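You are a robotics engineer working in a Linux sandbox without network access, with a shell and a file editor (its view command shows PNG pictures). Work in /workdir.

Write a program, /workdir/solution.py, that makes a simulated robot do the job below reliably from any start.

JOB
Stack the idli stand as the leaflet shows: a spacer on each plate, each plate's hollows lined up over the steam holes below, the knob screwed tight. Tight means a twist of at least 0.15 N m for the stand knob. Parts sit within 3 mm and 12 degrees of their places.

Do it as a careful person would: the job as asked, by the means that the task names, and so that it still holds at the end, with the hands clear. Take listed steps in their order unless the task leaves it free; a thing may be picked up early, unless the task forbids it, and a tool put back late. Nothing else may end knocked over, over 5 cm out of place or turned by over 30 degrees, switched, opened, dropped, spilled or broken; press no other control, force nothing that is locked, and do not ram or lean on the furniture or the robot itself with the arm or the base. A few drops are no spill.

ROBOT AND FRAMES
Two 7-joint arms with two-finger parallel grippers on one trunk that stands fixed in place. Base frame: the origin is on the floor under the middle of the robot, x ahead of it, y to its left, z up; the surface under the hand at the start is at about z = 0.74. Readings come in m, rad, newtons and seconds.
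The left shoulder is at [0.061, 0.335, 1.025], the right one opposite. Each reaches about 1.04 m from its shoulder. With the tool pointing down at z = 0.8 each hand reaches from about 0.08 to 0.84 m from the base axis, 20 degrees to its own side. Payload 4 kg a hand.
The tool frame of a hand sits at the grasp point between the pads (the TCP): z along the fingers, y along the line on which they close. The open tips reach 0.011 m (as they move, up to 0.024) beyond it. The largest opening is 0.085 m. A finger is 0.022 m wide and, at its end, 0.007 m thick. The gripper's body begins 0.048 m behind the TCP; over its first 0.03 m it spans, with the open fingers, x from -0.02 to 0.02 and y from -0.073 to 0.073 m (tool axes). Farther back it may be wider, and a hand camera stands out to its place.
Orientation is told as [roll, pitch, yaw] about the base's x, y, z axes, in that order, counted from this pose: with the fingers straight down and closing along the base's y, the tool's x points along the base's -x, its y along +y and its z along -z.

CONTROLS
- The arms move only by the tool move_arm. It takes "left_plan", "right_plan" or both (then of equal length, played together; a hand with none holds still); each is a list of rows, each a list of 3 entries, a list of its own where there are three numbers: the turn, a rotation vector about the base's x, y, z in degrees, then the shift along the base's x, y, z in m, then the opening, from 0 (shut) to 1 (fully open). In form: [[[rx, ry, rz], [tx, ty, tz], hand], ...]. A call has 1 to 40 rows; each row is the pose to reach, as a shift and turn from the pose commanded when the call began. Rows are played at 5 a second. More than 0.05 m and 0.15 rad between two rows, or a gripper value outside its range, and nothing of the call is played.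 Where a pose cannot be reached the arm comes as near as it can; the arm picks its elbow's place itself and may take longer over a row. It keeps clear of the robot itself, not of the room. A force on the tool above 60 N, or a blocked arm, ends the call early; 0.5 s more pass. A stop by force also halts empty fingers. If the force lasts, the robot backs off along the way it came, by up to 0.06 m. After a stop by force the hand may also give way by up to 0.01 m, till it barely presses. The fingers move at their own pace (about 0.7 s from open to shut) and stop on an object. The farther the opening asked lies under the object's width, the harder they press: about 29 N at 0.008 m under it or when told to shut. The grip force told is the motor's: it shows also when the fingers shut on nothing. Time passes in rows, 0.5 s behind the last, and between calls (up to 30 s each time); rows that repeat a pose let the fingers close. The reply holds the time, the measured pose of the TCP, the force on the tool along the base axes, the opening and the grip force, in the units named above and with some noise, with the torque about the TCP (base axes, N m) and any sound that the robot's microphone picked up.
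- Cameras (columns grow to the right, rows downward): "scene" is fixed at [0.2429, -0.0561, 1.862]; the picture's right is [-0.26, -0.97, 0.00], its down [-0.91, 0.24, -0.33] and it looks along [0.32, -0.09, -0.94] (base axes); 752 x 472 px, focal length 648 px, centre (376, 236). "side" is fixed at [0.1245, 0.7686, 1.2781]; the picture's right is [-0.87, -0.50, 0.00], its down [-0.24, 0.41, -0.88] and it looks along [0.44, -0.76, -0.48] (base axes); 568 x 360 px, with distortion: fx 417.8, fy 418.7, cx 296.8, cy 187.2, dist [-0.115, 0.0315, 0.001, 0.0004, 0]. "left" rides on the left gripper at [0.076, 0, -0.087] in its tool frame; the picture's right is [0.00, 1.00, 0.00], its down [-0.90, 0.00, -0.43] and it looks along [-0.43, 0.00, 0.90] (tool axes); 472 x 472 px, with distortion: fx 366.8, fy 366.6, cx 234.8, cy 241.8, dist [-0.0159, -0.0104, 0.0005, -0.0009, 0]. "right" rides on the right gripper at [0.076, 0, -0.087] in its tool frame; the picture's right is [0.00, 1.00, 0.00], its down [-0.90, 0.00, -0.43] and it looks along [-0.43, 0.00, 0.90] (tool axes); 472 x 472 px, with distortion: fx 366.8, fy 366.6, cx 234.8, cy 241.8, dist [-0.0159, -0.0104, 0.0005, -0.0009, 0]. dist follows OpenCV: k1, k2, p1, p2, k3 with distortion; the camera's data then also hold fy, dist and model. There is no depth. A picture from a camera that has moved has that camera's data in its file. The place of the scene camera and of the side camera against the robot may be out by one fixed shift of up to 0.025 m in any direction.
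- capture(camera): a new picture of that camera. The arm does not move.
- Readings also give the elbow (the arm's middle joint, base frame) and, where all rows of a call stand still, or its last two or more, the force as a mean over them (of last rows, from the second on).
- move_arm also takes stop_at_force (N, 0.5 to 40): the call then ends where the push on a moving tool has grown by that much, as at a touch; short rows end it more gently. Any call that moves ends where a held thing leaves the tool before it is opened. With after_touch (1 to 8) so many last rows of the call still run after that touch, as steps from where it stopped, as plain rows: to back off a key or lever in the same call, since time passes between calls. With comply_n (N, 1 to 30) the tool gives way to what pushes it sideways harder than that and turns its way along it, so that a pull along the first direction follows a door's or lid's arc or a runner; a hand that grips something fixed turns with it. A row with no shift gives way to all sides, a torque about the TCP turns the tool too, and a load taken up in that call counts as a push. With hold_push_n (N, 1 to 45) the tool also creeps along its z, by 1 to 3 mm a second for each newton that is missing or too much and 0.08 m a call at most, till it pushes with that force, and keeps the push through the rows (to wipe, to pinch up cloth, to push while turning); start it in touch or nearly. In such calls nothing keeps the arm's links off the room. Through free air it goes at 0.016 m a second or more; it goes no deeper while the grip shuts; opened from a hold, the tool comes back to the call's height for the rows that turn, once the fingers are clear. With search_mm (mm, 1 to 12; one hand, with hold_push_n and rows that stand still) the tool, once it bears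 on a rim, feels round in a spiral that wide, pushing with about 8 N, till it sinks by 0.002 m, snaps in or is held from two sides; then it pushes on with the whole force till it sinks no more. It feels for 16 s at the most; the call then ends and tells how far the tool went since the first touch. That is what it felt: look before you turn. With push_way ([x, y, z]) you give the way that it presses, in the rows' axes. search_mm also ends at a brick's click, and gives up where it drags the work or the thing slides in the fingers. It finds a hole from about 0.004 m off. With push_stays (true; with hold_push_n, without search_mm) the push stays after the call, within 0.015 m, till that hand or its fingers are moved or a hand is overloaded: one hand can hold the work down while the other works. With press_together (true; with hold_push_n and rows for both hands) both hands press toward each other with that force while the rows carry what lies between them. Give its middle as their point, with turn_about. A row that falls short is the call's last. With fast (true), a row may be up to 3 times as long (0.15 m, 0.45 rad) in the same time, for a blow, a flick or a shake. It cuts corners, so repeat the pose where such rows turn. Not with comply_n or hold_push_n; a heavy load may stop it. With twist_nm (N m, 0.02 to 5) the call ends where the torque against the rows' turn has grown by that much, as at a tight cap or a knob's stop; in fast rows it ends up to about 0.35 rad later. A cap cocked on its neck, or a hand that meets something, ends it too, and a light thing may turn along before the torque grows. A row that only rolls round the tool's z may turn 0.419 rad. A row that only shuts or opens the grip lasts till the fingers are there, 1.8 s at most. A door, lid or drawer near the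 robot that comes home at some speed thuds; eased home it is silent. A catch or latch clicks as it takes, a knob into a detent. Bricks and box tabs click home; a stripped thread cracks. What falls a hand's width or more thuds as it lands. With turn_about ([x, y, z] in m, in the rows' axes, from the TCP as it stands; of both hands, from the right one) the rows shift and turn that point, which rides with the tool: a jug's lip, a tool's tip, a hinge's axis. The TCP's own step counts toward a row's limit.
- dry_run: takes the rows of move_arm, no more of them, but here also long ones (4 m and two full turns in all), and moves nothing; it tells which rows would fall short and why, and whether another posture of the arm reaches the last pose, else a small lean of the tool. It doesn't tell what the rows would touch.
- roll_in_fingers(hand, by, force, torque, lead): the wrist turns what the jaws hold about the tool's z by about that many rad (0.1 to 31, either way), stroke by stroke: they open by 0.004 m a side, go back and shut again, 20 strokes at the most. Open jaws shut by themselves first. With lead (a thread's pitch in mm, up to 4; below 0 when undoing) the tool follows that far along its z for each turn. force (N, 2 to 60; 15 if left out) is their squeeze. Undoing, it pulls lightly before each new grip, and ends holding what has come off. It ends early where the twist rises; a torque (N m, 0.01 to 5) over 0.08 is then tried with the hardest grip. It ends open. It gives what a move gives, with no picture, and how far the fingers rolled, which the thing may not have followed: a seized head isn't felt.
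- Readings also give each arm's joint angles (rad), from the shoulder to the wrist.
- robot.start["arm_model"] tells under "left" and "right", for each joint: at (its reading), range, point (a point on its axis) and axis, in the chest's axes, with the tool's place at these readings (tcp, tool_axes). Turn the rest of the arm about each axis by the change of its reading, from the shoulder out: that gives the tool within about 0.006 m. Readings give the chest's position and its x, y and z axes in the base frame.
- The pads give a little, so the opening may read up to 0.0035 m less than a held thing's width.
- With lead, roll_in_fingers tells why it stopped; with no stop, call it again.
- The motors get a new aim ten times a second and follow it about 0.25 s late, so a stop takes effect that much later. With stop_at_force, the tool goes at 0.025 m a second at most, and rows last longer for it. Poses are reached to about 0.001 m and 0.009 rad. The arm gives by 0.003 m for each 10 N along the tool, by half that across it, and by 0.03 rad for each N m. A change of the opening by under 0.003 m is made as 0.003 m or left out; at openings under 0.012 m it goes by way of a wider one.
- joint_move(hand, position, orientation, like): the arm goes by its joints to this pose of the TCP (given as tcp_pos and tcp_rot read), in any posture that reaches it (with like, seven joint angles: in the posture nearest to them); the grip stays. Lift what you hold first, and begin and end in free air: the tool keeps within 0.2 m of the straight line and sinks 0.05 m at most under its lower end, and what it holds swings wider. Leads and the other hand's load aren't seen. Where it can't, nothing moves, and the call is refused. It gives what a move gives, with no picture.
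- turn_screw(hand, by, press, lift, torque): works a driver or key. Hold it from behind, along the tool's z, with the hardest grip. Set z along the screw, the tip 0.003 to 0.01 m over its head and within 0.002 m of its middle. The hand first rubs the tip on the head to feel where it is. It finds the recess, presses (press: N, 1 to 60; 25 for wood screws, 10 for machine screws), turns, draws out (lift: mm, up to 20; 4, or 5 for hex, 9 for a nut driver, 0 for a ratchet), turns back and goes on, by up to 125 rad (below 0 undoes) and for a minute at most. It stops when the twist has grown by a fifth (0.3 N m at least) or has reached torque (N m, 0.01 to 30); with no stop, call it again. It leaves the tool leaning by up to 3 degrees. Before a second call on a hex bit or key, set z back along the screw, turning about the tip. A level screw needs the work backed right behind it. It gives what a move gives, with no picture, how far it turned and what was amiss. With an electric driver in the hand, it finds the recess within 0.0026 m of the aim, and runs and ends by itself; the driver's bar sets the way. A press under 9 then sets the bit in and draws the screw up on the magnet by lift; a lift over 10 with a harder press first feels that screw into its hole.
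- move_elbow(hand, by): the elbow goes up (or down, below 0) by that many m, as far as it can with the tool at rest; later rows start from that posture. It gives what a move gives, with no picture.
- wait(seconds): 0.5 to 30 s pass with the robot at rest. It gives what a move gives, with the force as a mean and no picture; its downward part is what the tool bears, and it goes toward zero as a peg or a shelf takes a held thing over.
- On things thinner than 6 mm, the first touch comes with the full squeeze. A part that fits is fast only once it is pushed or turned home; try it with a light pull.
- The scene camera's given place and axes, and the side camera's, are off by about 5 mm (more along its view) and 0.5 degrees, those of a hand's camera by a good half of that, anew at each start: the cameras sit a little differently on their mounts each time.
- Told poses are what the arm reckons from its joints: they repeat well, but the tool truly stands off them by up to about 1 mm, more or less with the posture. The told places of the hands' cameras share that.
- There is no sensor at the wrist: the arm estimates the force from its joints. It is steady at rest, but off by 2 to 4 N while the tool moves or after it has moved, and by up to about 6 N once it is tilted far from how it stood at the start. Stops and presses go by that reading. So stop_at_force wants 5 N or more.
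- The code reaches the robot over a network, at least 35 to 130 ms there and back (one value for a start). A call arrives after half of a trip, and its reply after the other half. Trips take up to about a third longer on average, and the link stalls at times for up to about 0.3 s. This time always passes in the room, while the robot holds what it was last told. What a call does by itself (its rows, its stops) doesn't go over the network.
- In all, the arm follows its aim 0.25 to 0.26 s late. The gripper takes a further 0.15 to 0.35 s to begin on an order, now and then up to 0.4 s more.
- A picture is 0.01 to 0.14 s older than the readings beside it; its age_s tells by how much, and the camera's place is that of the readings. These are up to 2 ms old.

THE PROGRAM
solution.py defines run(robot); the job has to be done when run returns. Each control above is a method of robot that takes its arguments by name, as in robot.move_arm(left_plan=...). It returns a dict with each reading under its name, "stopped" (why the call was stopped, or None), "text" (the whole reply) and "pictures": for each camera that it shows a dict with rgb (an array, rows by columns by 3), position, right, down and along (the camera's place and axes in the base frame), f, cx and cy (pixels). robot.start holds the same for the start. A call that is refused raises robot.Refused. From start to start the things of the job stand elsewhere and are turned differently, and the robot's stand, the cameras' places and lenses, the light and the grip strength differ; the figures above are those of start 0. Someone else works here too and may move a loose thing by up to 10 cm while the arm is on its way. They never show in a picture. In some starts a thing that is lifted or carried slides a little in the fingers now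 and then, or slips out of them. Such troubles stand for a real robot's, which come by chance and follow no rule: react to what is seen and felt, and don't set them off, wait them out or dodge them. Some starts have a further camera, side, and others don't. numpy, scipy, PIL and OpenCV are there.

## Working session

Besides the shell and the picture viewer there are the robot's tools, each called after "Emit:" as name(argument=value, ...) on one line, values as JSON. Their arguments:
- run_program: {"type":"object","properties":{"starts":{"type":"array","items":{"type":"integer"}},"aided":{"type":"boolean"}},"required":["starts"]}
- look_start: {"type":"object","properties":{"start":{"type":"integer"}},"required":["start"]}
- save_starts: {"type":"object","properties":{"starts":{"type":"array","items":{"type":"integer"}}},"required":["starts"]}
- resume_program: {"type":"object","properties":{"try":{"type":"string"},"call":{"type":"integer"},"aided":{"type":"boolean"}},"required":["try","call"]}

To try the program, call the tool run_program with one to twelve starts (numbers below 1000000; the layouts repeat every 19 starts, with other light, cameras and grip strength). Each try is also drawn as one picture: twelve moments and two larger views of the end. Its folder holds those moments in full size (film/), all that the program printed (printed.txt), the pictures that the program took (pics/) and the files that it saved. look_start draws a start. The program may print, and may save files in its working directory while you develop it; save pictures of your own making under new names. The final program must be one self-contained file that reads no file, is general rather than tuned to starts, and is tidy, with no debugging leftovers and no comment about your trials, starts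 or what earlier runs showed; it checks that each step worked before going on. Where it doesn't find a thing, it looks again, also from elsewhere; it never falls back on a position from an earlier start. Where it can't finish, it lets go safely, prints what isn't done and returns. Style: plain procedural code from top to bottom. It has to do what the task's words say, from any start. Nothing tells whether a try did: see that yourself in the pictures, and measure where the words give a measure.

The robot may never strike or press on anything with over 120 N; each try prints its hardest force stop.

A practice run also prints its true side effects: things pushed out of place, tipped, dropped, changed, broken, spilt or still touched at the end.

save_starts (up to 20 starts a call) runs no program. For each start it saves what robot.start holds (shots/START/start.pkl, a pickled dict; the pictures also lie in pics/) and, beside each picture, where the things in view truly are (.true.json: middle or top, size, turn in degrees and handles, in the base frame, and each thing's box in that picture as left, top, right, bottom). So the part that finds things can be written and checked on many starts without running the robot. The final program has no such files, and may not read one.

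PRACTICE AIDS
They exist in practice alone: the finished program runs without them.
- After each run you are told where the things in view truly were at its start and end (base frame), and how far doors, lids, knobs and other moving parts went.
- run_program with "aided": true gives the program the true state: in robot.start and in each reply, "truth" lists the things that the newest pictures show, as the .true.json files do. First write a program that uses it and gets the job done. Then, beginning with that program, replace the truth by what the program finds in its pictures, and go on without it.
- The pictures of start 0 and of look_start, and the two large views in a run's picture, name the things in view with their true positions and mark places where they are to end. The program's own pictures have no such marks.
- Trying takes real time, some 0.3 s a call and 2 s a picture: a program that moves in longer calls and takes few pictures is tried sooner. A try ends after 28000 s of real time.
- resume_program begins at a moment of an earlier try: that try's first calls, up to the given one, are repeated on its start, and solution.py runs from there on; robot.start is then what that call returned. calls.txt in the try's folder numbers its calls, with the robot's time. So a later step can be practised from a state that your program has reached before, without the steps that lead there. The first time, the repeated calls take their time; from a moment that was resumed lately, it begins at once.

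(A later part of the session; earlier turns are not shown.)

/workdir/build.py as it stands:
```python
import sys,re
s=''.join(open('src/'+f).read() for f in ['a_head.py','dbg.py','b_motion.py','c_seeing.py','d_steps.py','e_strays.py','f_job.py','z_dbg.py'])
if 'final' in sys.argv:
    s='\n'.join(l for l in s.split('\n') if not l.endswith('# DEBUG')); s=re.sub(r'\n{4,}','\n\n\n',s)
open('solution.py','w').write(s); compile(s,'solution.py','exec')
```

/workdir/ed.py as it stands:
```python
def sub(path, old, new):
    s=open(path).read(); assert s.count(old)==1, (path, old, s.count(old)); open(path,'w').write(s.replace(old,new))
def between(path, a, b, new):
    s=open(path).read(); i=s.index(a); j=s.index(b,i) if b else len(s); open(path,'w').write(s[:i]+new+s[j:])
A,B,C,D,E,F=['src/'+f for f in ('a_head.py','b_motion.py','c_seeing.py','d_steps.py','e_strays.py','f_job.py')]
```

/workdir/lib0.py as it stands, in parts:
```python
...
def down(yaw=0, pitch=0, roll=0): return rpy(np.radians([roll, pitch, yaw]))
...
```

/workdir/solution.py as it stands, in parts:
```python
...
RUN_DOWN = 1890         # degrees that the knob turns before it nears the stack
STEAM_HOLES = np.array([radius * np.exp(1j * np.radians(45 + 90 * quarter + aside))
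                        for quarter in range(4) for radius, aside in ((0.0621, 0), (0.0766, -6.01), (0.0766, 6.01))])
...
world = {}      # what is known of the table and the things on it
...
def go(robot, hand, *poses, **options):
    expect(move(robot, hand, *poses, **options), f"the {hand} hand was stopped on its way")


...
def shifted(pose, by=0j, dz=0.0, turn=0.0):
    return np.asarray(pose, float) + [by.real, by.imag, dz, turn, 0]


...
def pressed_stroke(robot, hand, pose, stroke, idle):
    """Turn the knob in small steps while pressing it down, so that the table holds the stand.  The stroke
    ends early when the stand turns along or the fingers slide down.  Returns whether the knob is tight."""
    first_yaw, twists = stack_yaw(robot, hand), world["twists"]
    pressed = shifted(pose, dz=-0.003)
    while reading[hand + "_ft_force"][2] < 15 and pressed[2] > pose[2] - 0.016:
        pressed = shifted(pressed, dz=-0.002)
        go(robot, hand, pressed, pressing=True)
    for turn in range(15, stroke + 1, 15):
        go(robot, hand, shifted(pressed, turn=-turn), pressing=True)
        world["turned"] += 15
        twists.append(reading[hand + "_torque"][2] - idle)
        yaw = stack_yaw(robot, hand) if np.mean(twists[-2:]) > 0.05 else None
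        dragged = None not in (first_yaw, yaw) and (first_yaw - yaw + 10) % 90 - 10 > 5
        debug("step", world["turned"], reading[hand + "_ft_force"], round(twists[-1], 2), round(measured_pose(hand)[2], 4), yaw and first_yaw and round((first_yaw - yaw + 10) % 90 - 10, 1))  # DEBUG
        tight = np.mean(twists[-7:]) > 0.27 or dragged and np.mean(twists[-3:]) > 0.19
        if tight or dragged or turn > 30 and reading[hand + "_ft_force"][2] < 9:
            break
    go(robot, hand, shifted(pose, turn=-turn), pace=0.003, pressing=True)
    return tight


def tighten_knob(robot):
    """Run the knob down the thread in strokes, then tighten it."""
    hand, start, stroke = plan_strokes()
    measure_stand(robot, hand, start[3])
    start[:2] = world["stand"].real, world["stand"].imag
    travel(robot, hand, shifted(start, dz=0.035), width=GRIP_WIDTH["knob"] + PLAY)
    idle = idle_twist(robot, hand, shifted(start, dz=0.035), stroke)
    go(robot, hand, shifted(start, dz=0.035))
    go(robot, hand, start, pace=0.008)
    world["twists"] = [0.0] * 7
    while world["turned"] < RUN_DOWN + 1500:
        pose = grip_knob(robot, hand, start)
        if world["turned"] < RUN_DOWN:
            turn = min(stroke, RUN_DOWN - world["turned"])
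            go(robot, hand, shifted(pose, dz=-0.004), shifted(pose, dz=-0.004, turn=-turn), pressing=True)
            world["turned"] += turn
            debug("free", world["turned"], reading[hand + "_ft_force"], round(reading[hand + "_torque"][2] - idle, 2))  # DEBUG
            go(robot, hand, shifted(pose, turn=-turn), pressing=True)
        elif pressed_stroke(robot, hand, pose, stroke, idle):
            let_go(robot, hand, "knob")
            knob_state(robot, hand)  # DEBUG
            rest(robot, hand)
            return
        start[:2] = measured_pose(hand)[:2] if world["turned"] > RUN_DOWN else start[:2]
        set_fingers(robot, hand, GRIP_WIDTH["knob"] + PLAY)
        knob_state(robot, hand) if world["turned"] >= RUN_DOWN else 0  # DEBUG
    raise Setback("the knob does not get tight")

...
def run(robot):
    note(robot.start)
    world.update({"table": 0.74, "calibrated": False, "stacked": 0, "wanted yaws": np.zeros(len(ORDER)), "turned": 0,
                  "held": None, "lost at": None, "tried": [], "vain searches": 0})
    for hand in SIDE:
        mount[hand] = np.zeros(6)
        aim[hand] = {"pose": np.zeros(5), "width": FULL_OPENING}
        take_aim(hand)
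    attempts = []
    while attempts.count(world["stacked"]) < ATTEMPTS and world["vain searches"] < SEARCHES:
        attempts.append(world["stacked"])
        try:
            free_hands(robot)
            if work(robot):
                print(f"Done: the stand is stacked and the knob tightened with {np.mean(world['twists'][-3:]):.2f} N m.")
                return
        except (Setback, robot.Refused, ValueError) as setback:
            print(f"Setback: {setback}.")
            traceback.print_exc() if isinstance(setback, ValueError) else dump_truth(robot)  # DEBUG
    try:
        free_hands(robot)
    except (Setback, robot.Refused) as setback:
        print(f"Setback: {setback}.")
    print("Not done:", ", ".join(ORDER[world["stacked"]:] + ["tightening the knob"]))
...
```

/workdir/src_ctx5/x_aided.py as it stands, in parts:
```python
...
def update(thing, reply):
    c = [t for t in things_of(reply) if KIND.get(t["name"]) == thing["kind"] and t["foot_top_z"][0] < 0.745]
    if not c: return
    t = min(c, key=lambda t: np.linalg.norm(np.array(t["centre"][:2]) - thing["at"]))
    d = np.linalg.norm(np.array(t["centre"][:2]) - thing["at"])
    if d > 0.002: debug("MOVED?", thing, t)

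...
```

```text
[682] step 2085 [-1.2, 3.1, 15.7] 0.08 0.9047 None
[684] step 2100 [-1.8, 3.1, 16.0] -0.05 0.9046 None
[685] step 2115 [-0.7, 2.8, 18.0] -0.11 0.9046 None
[686] step 2130 [-2.7, 3.2, 17.1] -0.1 0.9045 None
[688] step 2145 [-3.2, 2.3, 17.7] -0.02 0.9045 None
[689] step 2160 [-2.8, 3.2, 16.1] -0.04 0.9044 None
[693] knob 2160 ([0.511, -0.003, 0.911], -37.0) ([0.511, -0.003], 84.0) rel 239.0 [58.0, 103.0, 57.0, 102.0]
[709] step 2175 [-3.2, 3.4, 15.9] 0.07 0.9042 None
[710] step 2190 [-3.8, 3.3, 14.9] 0.24 0.9041 0.2
[712] step 2205 [-3.8, 3.9, 16.0] 0.37 0.9041 0.4
[713] step 2220 [-4.0, 2.4, 15.0] 0.33 0.9041 3.0
[715] step 2235 [-1.1, 0.7, 13.3] 0.32 0.9042 16.3
[720] knob 2235 ([0.511, -0.003, 0.911], -111.0) ([0.511, -0.003], 67.0) rel 182.0 [42.0, 86.0, 41.0, 85.0]
Done: the stand is stacked and the knob tightened with 0.34 N m.

start 104: the program ran to its end; ended at 751 s after 381 calls; force stops 0; side effects: none; picture: runs/026_start104/film.png
truly, at the start (base frame, m): idli stand base middle [0.66, 0.05, 0.824], turned 90.0 degrees; idli plate middle [0.658, 0.253, 0.754], turned 89.0 degrees; plate spacer middle [0.533, 0.361, 0.748], turned -115.0 degrees; idli plate middle [0.7, -0.15, 0.754], turned 65.0 degrees; plate spacer middle [0.49, -0.18, 0.748], turned -12.0 degrees; idli plate middle [0.679, 0.515, 0.754], turned -84.0 degrees; plate spacer middle [0.45, 0.127, 0.748], turned -51.0 degrees; idli plate middle [0.565, -0.337, 0.754], turned 85.0 degrees; plate spacer middle [0.56, 0.001, 0.748], turned -27.0 degrees; stand knob middle [0.484, 0.005, 0.755], turned -150.0 degrees
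truly, at the end (base frame, m): idli stand base middle [0.665, 0.051, 0.824], turned 73.0 degrees; idli plate middle [0.665, 0.051, 0.77], turned 73.0 degrees; plate spacer middle [0.665, 0.05, 0.888], turned -102.0 degrees; idli plate middle [0.665, 0.05, 0.802], turned 28.0 degrees; plate spacer middle [0.665, 0.05, 0.856], turned -88.0 degrees; idli plate middle [0.665, 0.05, 0.866], turned -153.0 degrees; plate spacer middle [0.665, 0.05, 0.824], turned -98.0 degrees; idli plate middle [0.665, 0.05, 0.834], turned 72.0 degrees; plate spacer middle [0.665, 0.05, 0.792], turned -73.0 degrees; stand knob middle [0.665, 0.051, 0.911], turned 115.0 degrees
j)
[459] see knob ((1-0.4j), 0.0)
[460] see knob ((0.6-0.2j), 0.0)
[466] picked knob 0.0001 0.0316 29.3 ((0.3-0.4j), 6.3, 'tilt', 0, 'yaw', 105)
[466] low leg [-0.048, -0.12, -0.18] [-0.178 -0.045 -0.16  30.     0.   ]
[467] watch (-0.1+0j) True
[474] move fell short right [   0.663    0.05     0.905 -285.      25.   ] [-0.0002  0.0001  0.0082] []
[474] peck 0j 4.8 ((0.9-0.1j), 6.1, 'tilt', 0, 'yaw', 105)
[481] strokes ('left', array([  0.6629,   0.0501,   0.9127, 270.    ,   0.    ]), 270) 1.9697694611378178
[484] stand (0.664+0.0508j) 44.6 9 (1-0.2j)
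[508] idle [ 0.    0.    0.18  0.07  0.05  0.1   0.01 -0.09  0.15  0.03 -0.03 -0.09  0.04 -0.14] 0.019999999999999997
[530] free 270 [-2.5, 0.9, 5.3] 0.03
[552] free 540 [2.3, -0.6, 3.9] -0.09
[576] free 810 [0.0, -1.7, 3.9] -0.12
[598] free 1080 [-0.6, 0.4, 4.0] 0.01
[621] free 1350 [-0.4, 0.3, 4.8] -0.15
[645] free 1620 [1.2, -1.3, 4.9] 0.01
[668] free 1890 [0.5, -0.5, 4.6] -0.1
[671] knob 1890 ([0.664, 0.051, 0.912], 91.0) ([0.664, 0.051], 89.0) rel 2.0 [88.0, 44.0, 88.0, -137.0]
[689] step 1905 [-4.5, 1.9, 17.2] -0.01 0.9059 None
[690] step 1920 [-1.5, 0.6, 17.0] 0.04 0.9059 None
[692] step 1935 [-2.3, 1.4, 16.0] 0.04 0.9058 None
[693] step 1950 [-1.8, 1.0, 16.2] -0.07 0.9057 None
[694] step 1965 [-1.7, 1.9, 16.7] -0.03 0.9057 None
[696] step 1980 [-0.2, 0.4, 16.2] -0.08 0.9056 None
[697] step 1995 [-2.3, 2.1, 17.8] 0.09 0.9057 None
[698] step 2010 [-1.9, 1.1, 14.3] 0.01 0.9056 None
[700] step 2025 [-0.9, 0.0, 14.3] -0.15 0.9055 None
[701] step 2040 [-1.8, 1.2, 14.5] 0.02 0.9054 None
[702] step 2055 [-2.3, -0.6, 14.6] -0.04 0.9054 None
[704] step 2070 [-1.7, 0.9, 15.5] 0.05 0.9052 None
[705] step 2085 [-2.2, -0.1, 15.1] 0.24 0.9052 -0.0
[707] step 2100 [-1.4, -0.4, 15.3] 0.03 0.9052 0.0
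[708] step 2115 [-1.4, 0.9, 15.1] 0.08 0.9051 0.0
[710] step 2130 [-1.0, -1.3, 16.3] 0.02 0.9051 0.1
[711] step 2145 [-1.6, -0.7, 14.8] 0.12 0.905 0.3
[713] step 2160 [-1.0, 0.8, 15.5] 0.24 0.9048 0.4
[717] knob 2160 ([0.664, 0.051, 0.911], -178.0) ([0.664, 0.051], 88.0) rel 94.0 [88.0, 43.0, 88.0, -137.0]
[735] step 2175 [-2.9, 0.1, 16.8] 0.12 0.9051 0.1
[736] step 2190 [-0.6, 0.5, 16.6] 0.34 0.9051 0.2
[738] step 2205 [-1.7, 1.0, 16.3] 0.12 0.9049 0.3
[739] step 2220 [-0.8, -0.3, 15.8] 0.52 0.9043 1.2
[741] step 2235 [0.8, -1.1, 14.5] 0.22 0.9042 15.1
[746] knob 2235 ([0.665, 0.051, 0.911], 115.0) ([0.665, 0.051], 73.0) rel 42.0 [73.0, 28.0, 72.0, -153.0]
Done: the stand is stacked and the knob tightened with 0.29 N m.
```

```bash
cd /workdir; for s in 95 96 97 98 99 100 101 102 103 104; do echo "== $s: $(grep -c '\] peck' runs/026_start$s/printed.txt) pecks; $(grep '\] table' runs/026_start$s/printed.txt | cut -c1-90 | head -1)"; grep "Setback\|fell short\|None\b.*see\|see .* None\|Trace" runs/026_start$s/printed.txt | cut -c1-150; grep "yaw off" runs/026_start$s/printed.txt | awk '{printf "%s ", $4}'; echo; done; grep -v "\] free\|\] step\|low leg" runs/026_start100/printed.txt | cut -c1-130 | sed -n '5,200p' | grep "peck\|picked\|seat\|stand" | head -70
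```

```text
== 95: 9 pecks; [51] table [-0.67   0.625  0.41   0.845] [ 0.1074 -0.0429 -0.0647] []
0.0 0.4 -0.3 -0.3 -0.2 -0.6 
== 96: 11 pecks; [52] table [-0.665  0.63   0.305  0.765] [ 0.116  -0.0431 -0.0728] []
-0.2 0.3 0.4 0.6 0.0 0.1 
== 97: 9 pecks; [51] table [-0.67   0.575  0.41   0.885] [ 0.1101 -0.0411 -0.069 ] []
[450] move fell short right [ 0.662 -0.087  0.904  0.    15.   ] [0.0001 0.0005 0.008 ] []
-0.2 -0.1 0.9 0.9 -0.2 -0.2 
== 98: 9 pecks; [50] table [-0.67   0.625  0.26   0.695] [ 0.1081 -0.0433 -0.0645] []
1.5 1.5 0.2 0.1 -0.2 -0.3 
== 99: 9 pecks; [52] table [-0.67   0.635  0.315  0.76 ] [ 0.1048 -0.0446 -0.06  ] []
0.3 0.9 0.2 -0.5 0.5 0.4 
== 100: 17 pecks; [50] table [-0.665  0.63   0.415  0.865] [ 0.0963 -0.0422 -0.0542] []
-1.7 -2.3 -12.4 0.8 0.1 0.2 0.1 
== 101: 11 pecks; [50] table [-0.67   0.67   0.255  0.705] [ 0.106  -0.0441 -0.0617] []
0.3 0.2 2.6 2.6 -0.5 -0.4 
== 102: 12 pecks; [51] table [-0.625  0.67   0.315  0.76 ] [ 0.0989 -0.0403 -0.0586] []
0.0 0.0 0.4 0.3 3.4 3.4 
== 103: 9 pecks; [50] table [-0.67   0.67   0.265  0.695] [ 0.0982 -0.0427 -0.0552] []
-0.1 -0.1 0.3 0.3 0.3 0.2 
== 104: 9 pecks; [50] table [-0.63  0.67  0.41  0.85] [ 0.0885 -0.0369 -0.0516] []
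[474] move fell short right [   0.663    0.05     0.905 -285.      25.   ] [-0.0002  0.0001  0.0082] []
-0.8 -0.7 0.7 0.7 -0.2 -0.1 
[126] stand (0.6427-0.0411j) 0.0 0 (1.7-0.1j)
[136] picked plate -0.0 0.0176 32.2 ((-1.1-0.1j), -3.0, 'tilt', 0, 'yaw', 174)
[145] peck 0j 13.1 ((-0.5-0.4j), -2.6, 'tilt', 0, 'yaw', 176)
[154] seat True [ 0.1184 -0.5658  0.4333]
[160] stand (0.6437-0.041j) 12.2 12 (1.7-0j)
[165] stand (0.6436-0.0411j) 12.2 12 (1.6-0.1j)
[176] picked spacer 0.0005 0.0176 32.7 ((1.2+0.4j), 5.4, 'tilt', 0, 'yaw', 295)
[184] peck 0j 13.1 ((0.6-0.5j), 5.4, 'tilt', 0, 'yaw', 295)
[192] seat True [-0.2447 -0.037   0.0021]
[202] stand (0.6442-0.0418j) 11.6 10 (1.2-0.8j)
[212] picked plate -0.0 0.0176 32.9 ((-0.5+0.4j), -2.9, 'tilt', 0, 'yaw', 353)
[221] peck 0j 13.2 ((-0.5-0.2j), -2.5, 'tilt', 0, 'yaw', 354)
[228] seat True [-0.0362  0.0219  0.0639]
[234] stand (0.6443-0.0422j) 58.3 12 (0.3-1.2j)
[239] stand (0.6449-0.0427j) 58.9 12 (0.9-1.7j)
[249] picked spacer 0.0002 0.0171 32.8 ((1.4-0.7j), 5.1, 'tilt', 1, 'yaw', 36)
[258] peck 0j 2.1 ((0.6-0.4j), 5.4, 'tilt', 0, 'yaw', 36)
[264] peck (2.6+0j) -0.1 
[269] peck 0j 1.4 ((1.3-0.8j), 5.7, 'tilt', 0, 'yaw', 36)
[274] peck (1.3+2.3j) -0.1 
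[280] peck (-1.3+2.3j) -0.2 
[286] peck (-2.6+0j) 12.9 
[293] seat True [-0.1745 -0.3166  0.1596]
[302] stand (0.6456-0.0425j) 58.8 9 (1.6-1.5j)
[314] picked plate 0.0002 0.0179 32.9 ((0.6+0.4j), -2.4, 'tilt', 0, 'yaw', 273)
[324] peck 0j 12.6 ((-1.2+0.5j), -2.1, 'tilt', 7, 'yaw', 284)
[330] seat True [ 0.0915 -0.0089  0.3596]
[336] stand (0.6456-0.042j) 26.2 12 (0.6+0j)
[341] stand (0.6462-0.042j) 25.7 9 (1.2+0j)
[358] stand (0.6468-0.042j) 13.0 12 (0.8+0j)
[372] stand (0.6474-0.0416j) 13.7 12 (1.4+0.4j)
[382] picked spacer -0.0 0.0179 32.8 ((-0.3+0.1j), 4.9, 'tilt', 0, 'yaw', 91)
[391] peck 0j 12.4 ((0.1-0.5j), 4.6, 'tilt', 0, 'yaw', 103)
[396] seat True [ 0.0403 -0.2123  0.0447]
[414] stand (0.6486-0.0427j) 13.1 11 (1.6-0.7j)
[425] picked plate -0.0001 0.0176 32.9 ((-0.4+0.8j), -2.6, 'tilt', 0, 'yaw', 332)
[436] peck 0j 13.3 ((-0.4+0.5j), -2.4, 'tilt', 0, 'yaw', 332)
[440] seat True [-0.303  -0.1887 -0.1812]
[446] stand (0.6486-0.043j) 57.9 9 (0.6-1j)
[451] stand (0.649-0.0433j) 58.0 10 (1-1.3j)
[461] picked spacer -0.0005 0.0171 33.4 (-0.2j, 5.2, 'tilt', 0, 'yaw', 254)
[470] peck 0j 12.6 ((-0.3+0.7j), 4.9, 'tilt', 0, 'yaw', 255)
[474] seat True [-0.5337  0.1057  0.0275]
[483] stand (0.6498-0.0438j) 57.6 10 (1.8-0.8j)
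[493] picked knob -0.0001 0.0316 32.2 ((1.1-0.1j), 7.1, 'tilt', 0, 'yaw', 211)
[501] peck 0j -1.8 ((0.7+0j), 4.5, 'tilt', 0, 'yaw', 209)
[506] peck (2.6+0j) -2.7 
[511] peck 0j -0.9 ((0.6+0.6j), 4.4, 'tilt', 0, 'yaw', 209)
[517] peck (1.3+2.3j) 1.9 
[533] stand (0.6483-0.0434j) 57.6 12 (0.3-0.4j)
Done: the stand is stacked and the knob tightened with 0.34 N m.
```

```bash
cd /workdir && python - <<'EOF'
from ed import *
sub(D,'''    ends early when the stand turns along or the fingers slide down.  Returns whether the knob is tight."""''',
'''    ends early when the stand turns along or the fingers slide down.  Returns whether the knob is as tight
    as it will get."""''')
sub(D,'''    for turn in range(15, stroke + 1, 15):
        go(robot, hand, shifted(pressed, turn=-turn), pressing=True)
        world["turned"] += 15
''','''    for turn in np.arange(FINE_TURN, stroke + 1, FINE_TURN):
        go(robot, hand, shifted(pressed, turn=-turn), pressing=True)
        world["turned"] += FINE_TURN
''')
sub(D,'''np.mean(twists[-2:]) > 0.05 else None''','''np.mean(twists[-3:]) > 0.06 else None''')
sub(D,'''        tight = np.mean(twists[-7:]) > 0.27 or dragged and np.mean(twists[-3:]) > 0.19
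''','''        world["drags"] += dragged
        tight = np.mean(twists[-12:]) > TIGHT + 0.13 or dragged and (np.mean(twists[-5:]) > TIGHT + 0.04 or world["drags"] > 1)
''')
sub(D,'world["twists"] = [0.0] * 7','world.update(twists=[0.0] * 12, drags=0)')
sub(A,'''STEAM_HOLES =''','''FINE_TURN = 7.5         # degrees that it is turned at a time from there on
TIGHT = 0.15            # N m
STEAM_HOLES =''')
sub(F,'''                print(f"Done: the stand is stacked and the knob tightened with {np.mean(world['twists'][-3:]):.2f} N m.")
''','''                twist = np.mean(world["twists"][-5:])
                print("Done:" if twist >= TIGHT else "Not done:", f"the stand is stacked, the knob took {twist:.2f} N m.")
''')
EOF
python build.py; sed -n '/^def pressed_stroke/,/^def tighten/p' solution.py
```

```text
def pressed_stroke(robot, hand, pose, stroke, idle):
    """Turn the knob in small steps while pressing it down, so that the table holds the stand.  The stroke
    ends early when the stand turns along or the fingers slide down.  Returns whether the knob is as tight
    as it will get."""
    first_yaw, twists = stack_yaw(robot, hand), world["twists"]
    pressed = shifted(pose, dz=-0.003)
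    while reading[hand + "_ft_force"][2] < 15 and pressed[2] > pose[2] - 0.016:
        pressed = shifted(pressed, dz=-0.002)
        go(robot, hand, pressed, pressing=True)
    for turn in np.arange(FINE_TURN, stroke + 1, FINE_TURN):
        go(robot, hand, shifted(pressed, turn=-turn), pressing=True)
        world["turned"] += FINE_TURN
        twists.append(reading[hand + "_torque"][2] - idle)
        yaw = stack_yaw(robot, hand) if np.mean(twists[-3:]) > 0.06 else None
        dragged = None not in (first_yaw, yaw) and (first_yaw - yaw + 10) % 90 - 10 > 5
        debug("step", world["turned"], reading[hand + "_ft_force"], round(twists[-1], 2), round(measured_pose(hand)[2], 4), yaw and first_yaw and round((first_yaw - yaw + 10) % 90 - 10, 1))  # DEBUG
        world["drags"] += dragged
        tight = np.mean(twists[-12:]) > TIGHT + 0.13 or dragged and (np.mean(twists[-5:]) > TIGHT + 0.04 or world["drags"] > 1)
        if tight or dragged or turn > 30 and reading[hand + "_ft_force"][2] < 9:
            break
    go(robot, hand, shifted(pose, turn=-turn), pace=0.003, pressing=True)
    return tight


def tighten_knob(robot):
```

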